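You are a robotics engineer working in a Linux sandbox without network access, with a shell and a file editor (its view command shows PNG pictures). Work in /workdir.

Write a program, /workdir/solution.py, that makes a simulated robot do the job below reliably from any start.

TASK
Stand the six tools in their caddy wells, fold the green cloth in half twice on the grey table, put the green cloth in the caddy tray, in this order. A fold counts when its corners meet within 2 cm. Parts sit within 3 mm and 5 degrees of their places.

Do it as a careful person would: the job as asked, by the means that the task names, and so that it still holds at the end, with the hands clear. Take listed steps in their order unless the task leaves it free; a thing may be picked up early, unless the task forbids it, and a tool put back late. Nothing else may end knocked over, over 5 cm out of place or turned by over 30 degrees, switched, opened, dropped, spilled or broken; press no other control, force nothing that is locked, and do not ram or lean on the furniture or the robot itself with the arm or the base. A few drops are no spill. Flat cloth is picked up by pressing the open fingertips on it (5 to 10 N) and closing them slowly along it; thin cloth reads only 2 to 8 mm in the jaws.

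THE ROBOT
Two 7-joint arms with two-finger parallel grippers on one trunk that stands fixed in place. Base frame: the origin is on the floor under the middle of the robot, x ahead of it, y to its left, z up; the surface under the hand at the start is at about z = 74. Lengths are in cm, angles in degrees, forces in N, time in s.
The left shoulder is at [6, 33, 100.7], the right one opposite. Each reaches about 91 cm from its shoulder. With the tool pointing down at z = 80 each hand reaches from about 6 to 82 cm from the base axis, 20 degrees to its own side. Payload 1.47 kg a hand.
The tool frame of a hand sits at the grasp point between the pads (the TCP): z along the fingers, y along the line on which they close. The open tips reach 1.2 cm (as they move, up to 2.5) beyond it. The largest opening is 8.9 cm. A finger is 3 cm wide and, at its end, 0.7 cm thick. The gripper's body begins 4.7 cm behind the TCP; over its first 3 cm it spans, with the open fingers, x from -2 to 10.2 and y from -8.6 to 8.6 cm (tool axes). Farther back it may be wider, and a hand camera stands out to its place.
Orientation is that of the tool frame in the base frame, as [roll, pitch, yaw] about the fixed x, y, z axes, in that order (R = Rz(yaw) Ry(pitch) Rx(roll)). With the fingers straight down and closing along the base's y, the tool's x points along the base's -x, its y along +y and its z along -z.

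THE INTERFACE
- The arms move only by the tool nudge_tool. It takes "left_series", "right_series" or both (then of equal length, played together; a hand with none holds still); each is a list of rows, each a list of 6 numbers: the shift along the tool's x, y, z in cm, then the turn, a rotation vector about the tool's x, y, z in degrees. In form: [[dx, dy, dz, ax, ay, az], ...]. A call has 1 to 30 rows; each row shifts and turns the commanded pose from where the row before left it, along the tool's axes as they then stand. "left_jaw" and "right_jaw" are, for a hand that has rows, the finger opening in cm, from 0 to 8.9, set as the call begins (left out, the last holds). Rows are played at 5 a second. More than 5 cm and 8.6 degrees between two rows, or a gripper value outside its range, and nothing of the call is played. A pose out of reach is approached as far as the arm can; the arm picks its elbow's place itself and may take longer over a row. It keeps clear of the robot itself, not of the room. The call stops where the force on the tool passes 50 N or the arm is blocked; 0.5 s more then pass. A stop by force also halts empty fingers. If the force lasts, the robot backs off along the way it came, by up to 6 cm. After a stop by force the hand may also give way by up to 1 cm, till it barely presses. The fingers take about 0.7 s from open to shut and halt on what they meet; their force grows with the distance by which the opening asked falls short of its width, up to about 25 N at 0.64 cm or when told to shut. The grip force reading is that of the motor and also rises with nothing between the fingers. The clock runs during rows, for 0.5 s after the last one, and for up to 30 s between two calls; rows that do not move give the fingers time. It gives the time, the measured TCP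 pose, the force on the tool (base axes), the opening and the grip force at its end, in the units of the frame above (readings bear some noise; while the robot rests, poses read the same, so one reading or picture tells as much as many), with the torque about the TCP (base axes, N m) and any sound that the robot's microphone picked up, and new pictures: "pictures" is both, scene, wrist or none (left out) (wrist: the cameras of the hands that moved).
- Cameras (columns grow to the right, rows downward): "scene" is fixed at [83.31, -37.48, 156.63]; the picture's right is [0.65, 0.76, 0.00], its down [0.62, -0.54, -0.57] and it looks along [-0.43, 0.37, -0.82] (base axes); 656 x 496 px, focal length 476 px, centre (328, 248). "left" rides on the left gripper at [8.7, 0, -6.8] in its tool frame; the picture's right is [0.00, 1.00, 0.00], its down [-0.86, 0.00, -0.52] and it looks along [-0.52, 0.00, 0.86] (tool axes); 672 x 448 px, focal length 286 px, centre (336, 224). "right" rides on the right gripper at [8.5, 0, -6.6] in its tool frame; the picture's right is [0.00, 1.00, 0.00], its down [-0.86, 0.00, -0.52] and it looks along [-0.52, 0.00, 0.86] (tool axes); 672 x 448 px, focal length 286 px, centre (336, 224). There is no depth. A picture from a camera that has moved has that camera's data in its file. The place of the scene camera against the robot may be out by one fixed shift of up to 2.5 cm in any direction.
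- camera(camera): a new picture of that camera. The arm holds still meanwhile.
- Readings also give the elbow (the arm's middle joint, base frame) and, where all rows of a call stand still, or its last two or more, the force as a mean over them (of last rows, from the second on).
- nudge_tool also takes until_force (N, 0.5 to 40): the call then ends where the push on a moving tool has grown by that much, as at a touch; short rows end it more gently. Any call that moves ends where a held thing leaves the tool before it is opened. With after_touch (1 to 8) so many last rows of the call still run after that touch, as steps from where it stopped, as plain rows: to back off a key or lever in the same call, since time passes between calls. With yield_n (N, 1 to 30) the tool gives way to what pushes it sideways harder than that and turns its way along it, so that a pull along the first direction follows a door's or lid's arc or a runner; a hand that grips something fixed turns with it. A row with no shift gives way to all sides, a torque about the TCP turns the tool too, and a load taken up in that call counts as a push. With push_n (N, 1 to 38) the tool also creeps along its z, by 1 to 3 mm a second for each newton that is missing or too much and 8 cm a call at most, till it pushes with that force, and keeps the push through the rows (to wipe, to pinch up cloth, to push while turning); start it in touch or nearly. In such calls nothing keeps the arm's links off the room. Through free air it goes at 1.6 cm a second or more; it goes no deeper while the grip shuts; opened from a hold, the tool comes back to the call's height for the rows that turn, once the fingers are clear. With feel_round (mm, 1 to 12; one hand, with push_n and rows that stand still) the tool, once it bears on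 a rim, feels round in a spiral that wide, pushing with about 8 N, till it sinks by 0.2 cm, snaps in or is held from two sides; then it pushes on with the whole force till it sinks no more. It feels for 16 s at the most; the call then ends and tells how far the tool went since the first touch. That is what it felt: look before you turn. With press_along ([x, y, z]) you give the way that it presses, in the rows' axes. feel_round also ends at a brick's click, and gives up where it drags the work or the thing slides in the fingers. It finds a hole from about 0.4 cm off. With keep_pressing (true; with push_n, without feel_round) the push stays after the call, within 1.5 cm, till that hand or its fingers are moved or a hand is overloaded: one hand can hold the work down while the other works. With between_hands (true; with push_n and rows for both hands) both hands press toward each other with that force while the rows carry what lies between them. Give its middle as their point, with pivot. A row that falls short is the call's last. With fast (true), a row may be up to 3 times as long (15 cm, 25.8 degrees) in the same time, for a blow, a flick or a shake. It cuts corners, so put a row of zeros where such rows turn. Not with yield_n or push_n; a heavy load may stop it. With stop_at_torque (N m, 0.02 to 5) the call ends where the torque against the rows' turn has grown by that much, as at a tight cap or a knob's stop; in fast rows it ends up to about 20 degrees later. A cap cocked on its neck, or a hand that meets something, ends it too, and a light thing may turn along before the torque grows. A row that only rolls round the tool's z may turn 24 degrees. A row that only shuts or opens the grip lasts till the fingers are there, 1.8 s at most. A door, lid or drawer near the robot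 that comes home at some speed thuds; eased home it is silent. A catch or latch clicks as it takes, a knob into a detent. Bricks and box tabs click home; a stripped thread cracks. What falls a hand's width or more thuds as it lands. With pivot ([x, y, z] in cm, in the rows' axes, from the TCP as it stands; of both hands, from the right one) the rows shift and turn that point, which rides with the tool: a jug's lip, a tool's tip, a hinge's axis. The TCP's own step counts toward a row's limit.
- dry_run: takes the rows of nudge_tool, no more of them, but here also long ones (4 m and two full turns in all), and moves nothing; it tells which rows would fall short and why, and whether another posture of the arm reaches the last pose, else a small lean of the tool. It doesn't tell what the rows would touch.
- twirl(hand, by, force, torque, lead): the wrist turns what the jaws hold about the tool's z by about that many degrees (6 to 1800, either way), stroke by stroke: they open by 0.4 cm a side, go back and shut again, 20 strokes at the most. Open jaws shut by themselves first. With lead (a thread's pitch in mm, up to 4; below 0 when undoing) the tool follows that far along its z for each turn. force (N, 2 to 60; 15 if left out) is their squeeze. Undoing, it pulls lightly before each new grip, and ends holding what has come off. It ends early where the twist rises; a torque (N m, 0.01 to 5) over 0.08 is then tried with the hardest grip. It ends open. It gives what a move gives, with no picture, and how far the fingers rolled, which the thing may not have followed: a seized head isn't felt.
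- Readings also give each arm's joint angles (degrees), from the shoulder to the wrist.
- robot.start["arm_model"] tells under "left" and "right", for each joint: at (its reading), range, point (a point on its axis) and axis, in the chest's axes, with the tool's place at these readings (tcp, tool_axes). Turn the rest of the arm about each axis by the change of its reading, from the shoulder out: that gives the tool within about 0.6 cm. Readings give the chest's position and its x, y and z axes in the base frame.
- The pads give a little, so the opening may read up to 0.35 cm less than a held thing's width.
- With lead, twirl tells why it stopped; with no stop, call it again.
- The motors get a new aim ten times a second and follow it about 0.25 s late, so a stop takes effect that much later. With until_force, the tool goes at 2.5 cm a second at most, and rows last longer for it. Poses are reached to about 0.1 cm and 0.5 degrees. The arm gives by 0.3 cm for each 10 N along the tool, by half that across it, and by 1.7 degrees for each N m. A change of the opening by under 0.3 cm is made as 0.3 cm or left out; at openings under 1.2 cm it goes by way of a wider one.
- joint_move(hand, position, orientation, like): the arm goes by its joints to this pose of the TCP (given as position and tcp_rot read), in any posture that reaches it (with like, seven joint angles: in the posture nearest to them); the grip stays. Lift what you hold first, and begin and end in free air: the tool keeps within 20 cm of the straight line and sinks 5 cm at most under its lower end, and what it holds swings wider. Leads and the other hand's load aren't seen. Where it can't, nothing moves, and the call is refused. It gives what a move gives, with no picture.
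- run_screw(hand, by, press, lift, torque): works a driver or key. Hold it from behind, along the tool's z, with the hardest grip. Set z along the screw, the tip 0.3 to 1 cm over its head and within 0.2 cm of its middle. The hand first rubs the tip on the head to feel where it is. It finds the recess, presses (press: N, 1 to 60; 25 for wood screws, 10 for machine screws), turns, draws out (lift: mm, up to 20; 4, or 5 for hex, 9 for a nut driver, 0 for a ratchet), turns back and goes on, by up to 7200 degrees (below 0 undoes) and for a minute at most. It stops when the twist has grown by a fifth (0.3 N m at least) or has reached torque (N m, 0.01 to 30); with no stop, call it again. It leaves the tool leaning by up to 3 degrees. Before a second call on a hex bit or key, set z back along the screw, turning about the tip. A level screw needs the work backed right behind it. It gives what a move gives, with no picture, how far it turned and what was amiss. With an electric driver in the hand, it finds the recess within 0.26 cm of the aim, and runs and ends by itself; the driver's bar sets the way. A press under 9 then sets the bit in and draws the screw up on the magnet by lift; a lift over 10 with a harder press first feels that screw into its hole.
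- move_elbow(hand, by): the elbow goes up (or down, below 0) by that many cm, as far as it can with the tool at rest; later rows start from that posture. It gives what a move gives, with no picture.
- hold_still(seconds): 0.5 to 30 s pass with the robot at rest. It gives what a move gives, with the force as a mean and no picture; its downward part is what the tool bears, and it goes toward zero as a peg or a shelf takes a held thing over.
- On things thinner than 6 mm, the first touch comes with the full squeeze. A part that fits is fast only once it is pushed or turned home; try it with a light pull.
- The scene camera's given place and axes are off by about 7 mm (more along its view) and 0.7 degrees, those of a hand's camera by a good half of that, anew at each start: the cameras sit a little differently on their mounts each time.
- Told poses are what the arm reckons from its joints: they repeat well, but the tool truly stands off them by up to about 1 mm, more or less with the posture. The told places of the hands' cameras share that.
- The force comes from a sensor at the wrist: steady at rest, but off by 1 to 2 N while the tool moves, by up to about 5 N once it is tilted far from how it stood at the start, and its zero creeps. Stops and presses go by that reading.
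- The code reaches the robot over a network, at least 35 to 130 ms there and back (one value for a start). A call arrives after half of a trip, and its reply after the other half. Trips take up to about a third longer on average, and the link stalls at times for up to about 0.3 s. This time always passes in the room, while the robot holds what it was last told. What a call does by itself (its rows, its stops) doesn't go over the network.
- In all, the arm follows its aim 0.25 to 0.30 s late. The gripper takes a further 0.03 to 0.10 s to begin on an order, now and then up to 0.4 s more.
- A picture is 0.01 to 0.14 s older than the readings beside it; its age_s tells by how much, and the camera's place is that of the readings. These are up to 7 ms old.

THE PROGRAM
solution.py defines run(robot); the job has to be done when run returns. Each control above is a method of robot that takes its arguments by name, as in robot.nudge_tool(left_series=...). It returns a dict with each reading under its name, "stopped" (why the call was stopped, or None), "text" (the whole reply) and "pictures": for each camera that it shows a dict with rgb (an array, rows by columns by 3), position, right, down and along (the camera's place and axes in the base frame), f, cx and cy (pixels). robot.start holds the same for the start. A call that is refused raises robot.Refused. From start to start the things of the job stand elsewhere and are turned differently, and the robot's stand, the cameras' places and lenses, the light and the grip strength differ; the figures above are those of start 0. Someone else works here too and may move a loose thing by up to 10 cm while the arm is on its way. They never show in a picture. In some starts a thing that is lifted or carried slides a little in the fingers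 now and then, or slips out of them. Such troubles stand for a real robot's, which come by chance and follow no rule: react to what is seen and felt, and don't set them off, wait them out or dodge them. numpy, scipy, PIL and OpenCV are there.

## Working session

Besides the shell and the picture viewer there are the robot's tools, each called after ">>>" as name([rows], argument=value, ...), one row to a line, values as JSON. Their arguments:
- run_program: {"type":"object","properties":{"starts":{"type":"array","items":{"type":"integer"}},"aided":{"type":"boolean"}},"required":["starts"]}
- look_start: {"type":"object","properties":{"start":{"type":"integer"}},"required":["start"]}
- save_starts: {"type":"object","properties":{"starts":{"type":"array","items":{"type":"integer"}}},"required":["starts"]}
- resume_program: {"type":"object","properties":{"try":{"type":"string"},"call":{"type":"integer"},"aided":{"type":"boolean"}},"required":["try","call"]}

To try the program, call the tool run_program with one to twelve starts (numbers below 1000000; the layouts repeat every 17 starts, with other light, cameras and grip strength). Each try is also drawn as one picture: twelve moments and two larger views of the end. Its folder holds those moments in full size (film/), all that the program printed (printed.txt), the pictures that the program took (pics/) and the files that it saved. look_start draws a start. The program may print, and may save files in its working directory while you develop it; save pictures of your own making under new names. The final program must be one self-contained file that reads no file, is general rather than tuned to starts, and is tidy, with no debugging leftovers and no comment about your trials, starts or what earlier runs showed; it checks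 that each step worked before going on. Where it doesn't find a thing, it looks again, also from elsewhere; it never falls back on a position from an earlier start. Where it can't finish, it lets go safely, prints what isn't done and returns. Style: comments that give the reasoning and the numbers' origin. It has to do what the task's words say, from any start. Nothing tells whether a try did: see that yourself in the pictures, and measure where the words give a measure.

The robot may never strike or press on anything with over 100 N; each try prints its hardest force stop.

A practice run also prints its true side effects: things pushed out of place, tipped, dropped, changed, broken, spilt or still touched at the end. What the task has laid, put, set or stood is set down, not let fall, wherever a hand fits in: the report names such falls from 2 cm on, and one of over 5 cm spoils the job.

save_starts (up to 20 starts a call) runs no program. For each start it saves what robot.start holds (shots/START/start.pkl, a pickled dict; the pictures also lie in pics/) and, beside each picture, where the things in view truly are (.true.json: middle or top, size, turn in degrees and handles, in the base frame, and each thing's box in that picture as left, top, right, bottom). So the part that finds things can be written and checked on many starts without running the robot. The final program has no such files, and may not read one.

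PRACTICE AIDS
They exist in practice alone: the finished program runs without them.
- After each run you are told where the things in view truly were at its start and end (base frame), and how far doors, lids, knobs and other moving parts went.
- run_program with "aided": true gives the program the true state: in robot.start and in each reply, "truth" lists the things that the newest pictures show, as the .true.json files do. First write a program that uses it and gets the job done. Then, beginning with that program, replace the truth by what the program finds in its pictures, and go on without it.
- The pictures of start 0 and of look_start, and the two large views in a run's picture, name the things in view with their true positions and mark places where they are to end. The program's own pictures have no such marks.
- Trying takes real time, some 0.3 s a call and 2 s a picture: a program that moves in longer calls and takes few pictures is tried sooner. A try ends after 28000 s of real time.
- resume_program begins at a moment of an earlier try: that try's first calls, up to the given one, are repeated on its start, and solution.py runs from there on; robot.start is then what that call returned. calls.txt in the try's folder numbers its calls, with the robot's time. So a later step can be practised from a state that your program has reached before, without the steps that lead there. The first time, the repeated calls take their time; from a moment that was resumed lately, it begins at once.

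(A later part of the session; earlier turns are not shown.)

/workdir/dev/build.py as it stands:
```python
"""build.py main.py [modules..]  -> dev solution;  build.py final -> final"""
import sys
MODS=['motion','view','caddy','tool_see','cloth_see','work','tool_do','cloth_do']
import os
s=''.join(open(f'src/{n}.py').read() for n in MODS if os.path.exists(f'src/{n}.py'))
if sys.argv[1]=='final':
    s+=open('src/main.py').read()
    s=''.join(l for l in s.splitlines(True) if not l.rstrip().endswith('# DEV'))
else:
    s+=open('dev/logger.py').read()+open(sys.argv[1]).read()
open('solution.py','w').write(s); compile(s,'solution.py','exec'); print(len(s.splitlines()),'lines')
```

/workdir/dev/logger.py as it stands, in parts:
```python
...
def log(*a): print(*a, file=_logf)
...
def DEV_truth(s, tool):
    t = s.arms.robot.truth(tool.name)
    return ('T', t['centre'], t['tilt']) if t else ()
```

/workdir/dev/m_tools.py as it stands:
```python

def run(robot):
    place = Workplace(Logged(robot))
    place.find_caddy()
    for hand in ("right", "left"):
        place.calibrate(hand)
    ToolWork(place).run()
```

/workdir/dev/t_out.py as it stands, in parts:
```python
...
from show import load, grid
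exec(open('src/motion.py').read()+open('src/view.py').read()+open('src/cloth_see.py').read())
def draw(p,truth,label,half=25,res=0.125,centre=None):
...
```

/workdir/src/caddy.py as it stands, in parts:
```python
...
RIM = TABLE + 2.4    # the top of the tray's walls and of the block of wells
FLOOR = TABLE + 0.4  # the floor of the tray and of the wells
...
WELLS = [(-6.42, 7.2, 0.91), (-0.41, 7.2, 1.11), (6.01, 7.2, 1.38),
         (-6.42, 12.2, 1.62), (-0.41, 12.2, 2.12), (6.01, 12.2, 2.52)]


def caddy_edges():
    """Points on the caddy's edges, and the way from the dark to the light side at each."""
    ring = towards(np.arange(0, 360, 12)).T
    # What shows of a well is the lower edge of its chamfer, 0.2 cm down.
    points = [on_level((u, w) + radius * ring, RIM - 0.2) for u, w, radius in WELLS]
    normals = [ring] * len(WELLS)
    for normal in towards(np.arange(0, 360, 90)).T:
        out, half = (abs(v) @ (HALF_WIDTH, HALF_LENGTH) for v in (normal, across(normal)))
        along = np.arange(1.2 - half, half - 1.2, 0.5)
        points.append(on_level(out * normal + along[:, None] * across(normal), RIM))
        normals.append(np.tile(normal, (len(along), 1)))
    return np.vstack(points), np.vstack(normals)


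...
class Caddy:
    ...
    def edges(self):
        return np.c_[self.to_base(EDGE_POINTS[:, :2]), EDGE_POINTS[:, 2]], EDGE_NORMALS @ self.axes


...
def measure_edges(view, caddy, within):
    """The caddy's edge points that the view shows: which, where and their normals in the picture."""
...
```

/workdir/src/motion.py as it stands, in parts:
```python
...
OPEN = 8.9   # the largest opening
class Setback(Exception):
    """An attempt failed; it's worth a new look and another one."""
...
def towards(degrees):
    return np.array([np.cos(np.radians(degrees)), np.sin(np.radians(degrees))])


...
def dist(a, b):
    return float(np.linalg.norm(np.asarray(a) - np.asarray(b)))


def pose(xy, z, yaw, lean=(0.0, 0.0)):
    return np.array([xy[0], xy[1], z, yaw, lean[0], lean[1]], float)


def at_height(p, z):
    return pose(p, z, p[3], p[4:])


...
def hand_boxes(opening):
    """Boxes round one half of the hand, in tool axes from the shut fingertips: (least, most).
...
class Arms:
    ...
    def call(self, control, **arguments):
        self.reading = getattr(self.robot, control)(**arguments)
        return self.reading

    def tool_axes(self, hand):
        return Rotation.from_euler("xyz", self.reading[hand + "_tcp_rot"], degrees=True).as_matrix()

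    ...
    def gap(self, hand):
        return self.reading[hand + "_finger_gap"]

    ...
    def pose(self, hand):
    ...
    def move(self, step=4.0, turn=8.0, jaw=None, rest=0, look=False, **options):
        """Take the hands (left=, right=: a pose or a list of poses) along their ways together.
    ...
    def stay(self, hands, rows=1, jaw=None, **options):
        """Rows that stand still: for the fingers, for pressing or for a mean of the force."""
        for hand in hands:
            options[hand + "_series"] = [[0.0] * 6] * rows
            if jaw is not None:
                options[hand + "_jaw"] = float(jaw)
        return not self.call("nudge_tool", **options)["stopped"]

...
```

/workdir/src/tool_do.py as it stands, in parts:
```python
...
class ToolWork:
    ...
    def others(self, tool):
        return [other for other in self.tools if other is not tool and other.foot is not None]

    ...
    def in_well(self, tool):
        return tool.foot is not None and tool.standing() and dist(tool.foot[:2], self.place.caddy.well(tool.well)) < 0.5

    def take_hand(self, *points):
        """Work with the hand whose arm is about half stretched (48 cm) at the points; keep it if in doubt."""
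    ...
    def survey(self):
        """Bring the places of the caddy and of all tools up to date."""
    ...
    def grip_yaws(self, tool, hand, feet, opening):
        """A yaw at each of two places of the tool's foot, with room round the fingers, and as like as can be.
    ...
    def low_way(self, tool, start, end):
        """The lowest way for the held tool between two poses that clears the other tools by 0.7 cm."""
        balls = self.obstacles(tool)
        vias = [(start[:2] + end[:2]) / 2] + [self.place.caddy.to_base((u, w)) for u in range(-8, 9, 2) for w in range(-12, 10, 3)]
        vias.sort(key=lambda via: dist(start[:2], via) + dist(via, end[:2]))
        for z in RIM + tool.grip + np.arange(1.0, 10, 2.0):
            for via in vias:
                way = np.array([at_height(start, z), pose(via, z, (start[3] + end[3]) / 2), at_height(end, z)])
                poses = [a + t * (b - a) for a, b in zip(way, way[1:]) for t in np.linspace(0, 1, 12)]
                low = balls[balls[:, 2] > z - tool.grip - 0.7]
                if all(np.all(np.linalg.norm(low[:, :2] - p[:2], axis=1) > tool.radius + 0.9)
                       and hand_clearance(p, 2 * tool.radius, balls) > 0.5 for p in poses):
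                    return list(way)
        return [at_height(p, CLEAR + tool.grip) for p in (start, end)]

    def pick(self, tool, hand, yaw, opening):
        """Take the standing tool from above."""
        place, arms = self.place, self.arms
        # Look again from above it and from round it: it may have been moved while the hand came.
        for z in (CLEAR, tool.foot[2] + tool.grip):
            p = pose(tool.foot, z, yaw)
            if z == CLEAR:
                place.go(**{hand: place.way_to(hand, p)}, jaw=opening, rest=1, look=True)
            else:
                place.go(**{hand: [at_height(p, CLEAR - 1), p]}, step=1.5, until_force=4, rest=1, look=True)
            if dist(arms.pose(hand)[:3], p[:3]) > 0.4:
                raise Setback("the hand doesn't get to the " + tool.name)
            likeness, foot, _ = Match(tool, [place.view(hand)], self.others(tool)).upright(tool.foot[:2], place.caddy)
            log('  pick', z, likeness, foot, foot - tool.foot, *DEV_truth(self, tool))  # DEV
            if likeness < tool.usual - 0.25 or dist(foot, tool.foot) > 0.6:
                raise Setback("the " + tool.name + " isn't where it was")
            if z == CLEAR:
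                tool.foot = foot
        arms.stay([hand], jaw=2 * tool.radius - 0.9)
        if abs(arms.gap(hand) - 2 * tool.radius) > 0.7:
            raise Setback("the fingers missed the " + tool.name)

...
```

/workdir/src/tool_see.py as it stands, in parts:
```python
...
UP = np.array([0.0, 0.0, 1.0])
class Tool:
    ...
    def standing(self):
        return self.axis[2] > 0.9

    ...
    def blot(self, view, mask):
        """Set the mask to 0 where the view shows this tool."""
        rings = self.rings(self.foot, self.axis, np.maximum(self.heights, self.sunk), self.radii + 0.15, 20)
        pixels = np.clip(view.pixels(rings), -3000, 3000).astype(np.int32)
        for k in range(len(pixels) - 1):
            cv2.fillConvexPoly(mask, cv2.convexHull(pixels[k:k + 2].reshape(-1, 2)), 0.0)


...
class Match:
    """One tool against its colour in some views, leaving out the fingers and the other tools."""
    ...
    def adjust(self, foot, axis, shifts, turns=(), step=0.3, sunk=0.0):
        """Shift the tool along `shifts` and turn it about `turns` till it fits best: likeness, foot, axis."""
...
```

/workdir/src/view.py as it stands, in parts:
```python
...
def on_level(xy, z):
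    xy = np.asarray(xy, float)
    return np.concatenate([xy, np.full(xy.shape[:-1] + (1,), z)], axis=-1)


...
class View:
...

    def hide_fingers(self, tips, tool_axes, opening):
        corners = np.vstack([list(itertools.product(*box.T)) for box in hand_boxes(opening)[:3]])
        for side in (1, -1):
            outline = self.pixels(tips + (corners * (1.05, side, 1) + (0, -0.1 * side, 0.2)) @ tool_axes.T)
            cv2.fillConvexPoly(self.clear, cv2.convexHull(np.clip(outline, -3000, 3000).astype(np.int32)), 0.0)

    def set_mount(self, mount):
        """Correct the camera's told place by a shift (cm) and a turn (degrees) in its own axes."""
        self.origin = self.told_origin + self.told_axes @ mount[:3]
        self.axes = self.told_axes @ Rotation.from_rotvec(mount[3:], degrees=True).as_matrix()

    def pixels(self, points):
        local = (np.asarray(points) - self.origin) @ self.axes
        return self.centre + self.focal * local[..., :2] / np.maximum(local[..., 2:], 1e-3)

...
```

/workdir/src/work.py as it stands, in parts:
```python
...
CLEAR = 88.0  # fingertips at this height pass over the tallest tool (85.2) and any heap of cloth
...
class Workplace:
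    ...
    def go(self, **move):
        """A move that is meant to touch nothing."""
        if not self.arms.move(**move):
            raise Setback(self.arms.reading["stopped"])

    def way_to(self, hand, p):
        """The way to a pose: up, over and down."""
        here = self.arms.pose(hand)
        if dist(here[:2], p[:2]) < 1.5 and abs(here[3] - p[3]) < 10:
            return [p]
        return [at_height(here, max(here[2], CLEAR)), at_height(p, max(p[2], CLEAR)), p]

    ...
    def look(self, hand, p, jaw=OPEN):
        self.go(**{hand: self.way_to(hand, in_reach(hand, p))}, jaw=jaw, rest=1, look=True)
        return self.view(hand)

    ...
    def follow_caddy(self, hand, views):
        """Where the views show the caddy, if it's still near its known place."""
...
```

View /workdir/viz/a.png

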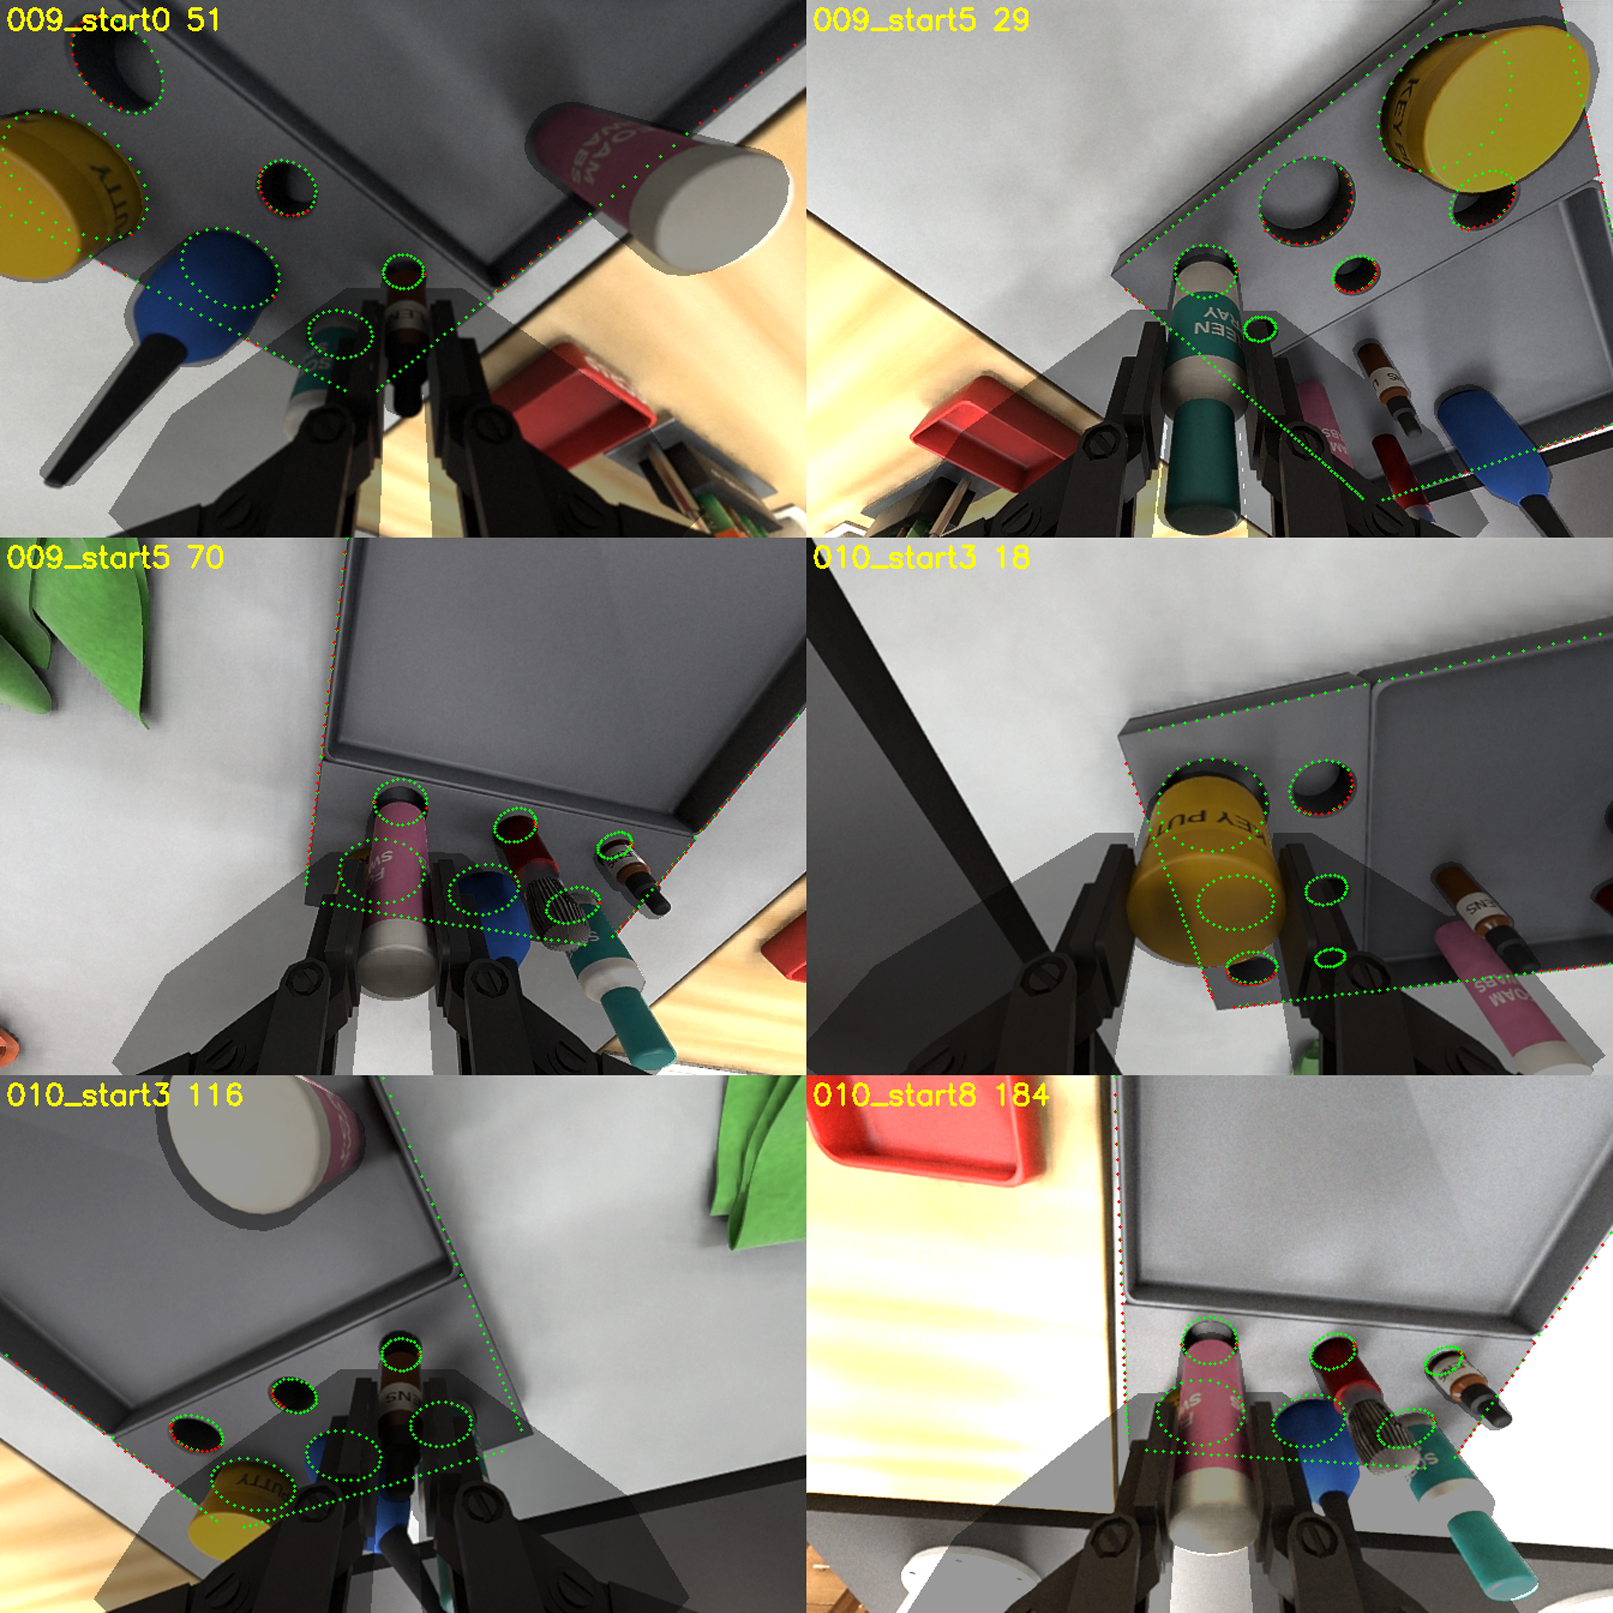

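```bash
cd /workdir; python3 - <<'EOF'
s=open('src/view.py').read()
a=s.index('    def hide_fingers'); b=s.index('    def set_mount')
s=s[:a]+'''    def hide_fingers(self, tips, tool_axes, opening):
        for box, side in itertools.product(hand_boxes(opening)[:3], (1, -1)):
            corners = np.array(list(itertools.product(*box.T))) * (1, side, 1) + (0, -0.1 * side, 0.1)
            outline = np.clip(self.pixels(tips + corners @ tool_axes.T), -3000, 3000)
            cv2.fillConvexPoly(self.clear, cv2.convexHull(outline.astype(np.int32)), 0.0)

'''+s[b:]
open('src/view.py','w').write(s)

s=open('src/caddy.py').read()
s+='''

def well_middle(view, caddy, index):
    """The middle of an empty well by its own rim, which is surer there than the fit of the whole caddy."""
    which, found, sideways = measure_edges(view, caddy, 3)
    own = np.flatnonzero(which) // WELL_POINTS == index
    points = caddy.edges()[0][which][own]

    def misses(shift):
        return np.r_[((view.pixels(points + on_level(shift, 0.0)) - found[own]) * sideways[own]).sum(axis=1), shift / 0.2]

    return caddy.well(index) + least_squares(misses, np.zeros(2), loss="soft_l1", f_scale=0.3).x
'''
s=s.replace('''(6.01, 12.2, 2.52)]
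''','''(6.01, 12.2, 2.52)]
WELL_POINTS = 30
''').replace("ring = towards(np.arange(0, 360, 12)).T\n    # What","ring = towards(np.arange(WELL_POINTS) * 360 / WELL_POINTS).T\n    # What")
open('src/caddy.py','w').write(s)

s=open('src/tool_do.py').read()
a=s.index('    def pick(self'); 
s=s[:a]+'''    def sight_well(self, tool, hand, yaw):
        """The well's middle, seen from the same pose over it as the tool will be: the camera's errors cancel."""
        place = self.place
        view = place.look(hand, pose(place.caddy.well(tool.well), CLEAR, yaw))
        for other in self.others(tool):
            other.blot(view, view.clear)
        caddy = place.follow_caddy(hand, [view])
        if caddy is None or dist(caddy.well(tool.well), place.caddy.well(tool.well)) > 0.8:
            raise Setback("the caddy isn't where it was")
        log('  well', place.caddy.well(tool.well), caddy.well(tool.well), well_middle(view, caddy, tool.well))  # DEV
        return well_middle(view, caddy, tool.well)

    def pick(self, tool, hand, yaw, opening):
        """Take the standing tool from above."""
        place, arms = self.place, self.arms
        # Look again from above it and from round it: it may have been moved while the hand came.
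        for z in (CLEAR, tool.foot[2] + tool.grip):
            p = pose(tool.foot, z, yaw)
            if z == CLEAR:
                place.go(**{hand: place.way_to(hand, p)}, jaw=opening, rest=1, look=True)
            else:
                place.go(**{hand: [at_height(p, CLEAR - 1), p]}, step=1.5, until_force=4, rest=1, look=True)
            if dist(arms.pose(hand)[:3], p[:3]) > 0.4:
                raise Setback("the hand doesn't get to the " + tool.name)
            match = Match(tool, [place.view(hand)], self.others(tool))
            likeness, foot, _ = match.adjust(tool.foot, UP, np.eye(3)[:2], sunk=tool.sunk)
            log('  pick', z, likeness, foot, foot - tool.foot, *DEV_truth(self, tool))  # DEV
            if likeness < tool.usual - 0.25 or dist(foot, tool.foot) > 0.7:
                raise Setback("the " + tool.name + " isn't where it was")
            if z == CLEAR:
                tool.foot = foot
        arms.stay([hand], jaw=max(2 * tool.radius - 1.5, 0), pictures="wrist")
        if not self.holding(tool, hand):
            raise Setback("the fingers missed the " + tool.name)

    def holding(self, tool, hand):
        """The blower's rubber gives by up to 1 cm; empty fingers shut 1.5 cm further than the tool is wide."""
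        return -1.25 < self.arms.gap(hand) - 2 * tool.radius < 0.5

    def in_hand(self, tool, hand, foot, along):
        """Where the last picture shows the held tool's foot (tool axes), if it has moved along that axis only."""
        R, tips = self.arms.tool_axes(hand), self.arms.pose(hand)[:3]
        match = Match(tool, [self.place.view(hand)])
        for step in (0.6, 0.2):
            likeness, found, _ = match.adjust(tips + R @ foot, -R[:, 2], [R[:, along]], step=step)
            foot = (found - tips) @ R
        log('  in hand', likeness, foot - (0, 0, tool.grip), 'tips', tips, *DEV_truth(self, tool))  # DEV
        if likeness < 0.4 or not self.holding(tool, hand):
            raise Setback("the " + tool.name + " isn't in the hand")
        return foot

    def seat(self, hand, over, below):
        """Lower the tool, whose foot is `below` the fingertips, into the well under the pose `over`."""
        arms = self.arms

        def seated():
            log('  depth', arms.pose(hand)[2] - below - FLOOR)  # DEV
            return arms.pose(hand)[2] - below < FLOOR + 0.8

        # The chamfer leads the foot in from 0.2 cm off. The light caddy would be dragged along by
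        # a tool that slid on its rim, so the tool is lifted between the places that are tried.
        for shift in [np.zeros(2), *(0.25 * towards(np.array([0, 180, 60, 240, 120, 300])).T)]:
            p = pose(over[:2] + shift, RIM + below + 0.5, over[3])
            self.place.go(**{hand: [at_height(arms.pose(hand), max(arms.pose(hand)[2], p[2])), p]}, step=1)
            arms.move(**{hand: at_height(p, FLOOR + below - 0.7)}, step=0.2, until_force=3)
            if not seated():
                arms.call("nudge_tool", **{hand + "_series": [[0, 0, 0.02, 0, 0, 0]] * 10}, push_n=6, yield_n=1)
            if seated():
                return True
        return False

    def stand(self, tool):
        """Take one standing tool to its well."""
        place, arms = self.place, self.arms
        well = on_level(place.caddy.well(tool.well), FLOOR)
        hand, opening = self.take_hand(tool.foot, well), 2 * tool.radius + 1.6
        yaws = self.grip_yaws(tool, hand, (tool.foot, well), opening)
        well[:2] = self.sight_well(tool, hand, yaws[1])
        self.pick(tool, hand, yaws[0], opening)
        foot = self.in_hand(tool, hand, np.array([0, 0, tool.grip]), along=0)
        way = self.low_way(tool, pose(tool.foot, 0, yaws[0]), pose(well, 0, yaws[1]))
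        place.go(**{hand: way}, step=2, rest=1, look=True)
        below = self.in_hand(tool, hand, foot, along=2)[2]
        if self.seat(hand, way[-1], below):
            tool.foot, tool.sunk = well, RIM - FLOOR
        else:
            # It sits askew in the fingers or the caddy has moved: stand it where it stood and begin anew.
            place.go(**{hand: [at_height(p, p[2] + below - tool.grip) for p in way[::-1]]}, step=2)
            arms.move(**{hand: at_height(way[0], tool.foot[2] + below - 1)}, step=0.3, until_force=3)
        self.let_go(hand)

    def let_go(self, hand):
        """Open just enough to clear the tool, and not its neighbours, and rise."""
        arms = self.arms
        arms.stay([hand], jaw=min(arms.gap(hand) + 2, OPEN))
        arms.move(**{hand: at_height(arms.pose(hand), max(arms.pose(hand)[2], CLEAR))}, step=2)

    def run(self):
        tries = {tool: 0 for tool in self.tools}
        for _ in range(12):
            try:
                self.survey()
                to_do = [tool for tool in self.tools if not self.in_well(tool) and tool.foot is not None and tool.standing()]
                if not to_do:
                    break
                tool = min(to_do, key=lambda tool: tries[tool] // 3)
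                tries[tool] += 1
                log('==', tool.name)  # DEV
                self.stand(tool)
            except Setback as setback:
                print('setback', str(setback)[-60:], self.arms.robot.n)  # DEV
                log('SETBACK', setback)  # DEV
                self.let_go(self.hand)
        print([tool.name for tool in self.tools if not self.in_well(tool)])
'''
s=s.replace("np.arange(1.0, 10, 2.0)","np.arange(1.5, 10, 2.0)")
open('src/tool_do.py','w').write(s)
EOF
python3 dev/build.py dev/m_tools.py
```

```text
1147 lines
```

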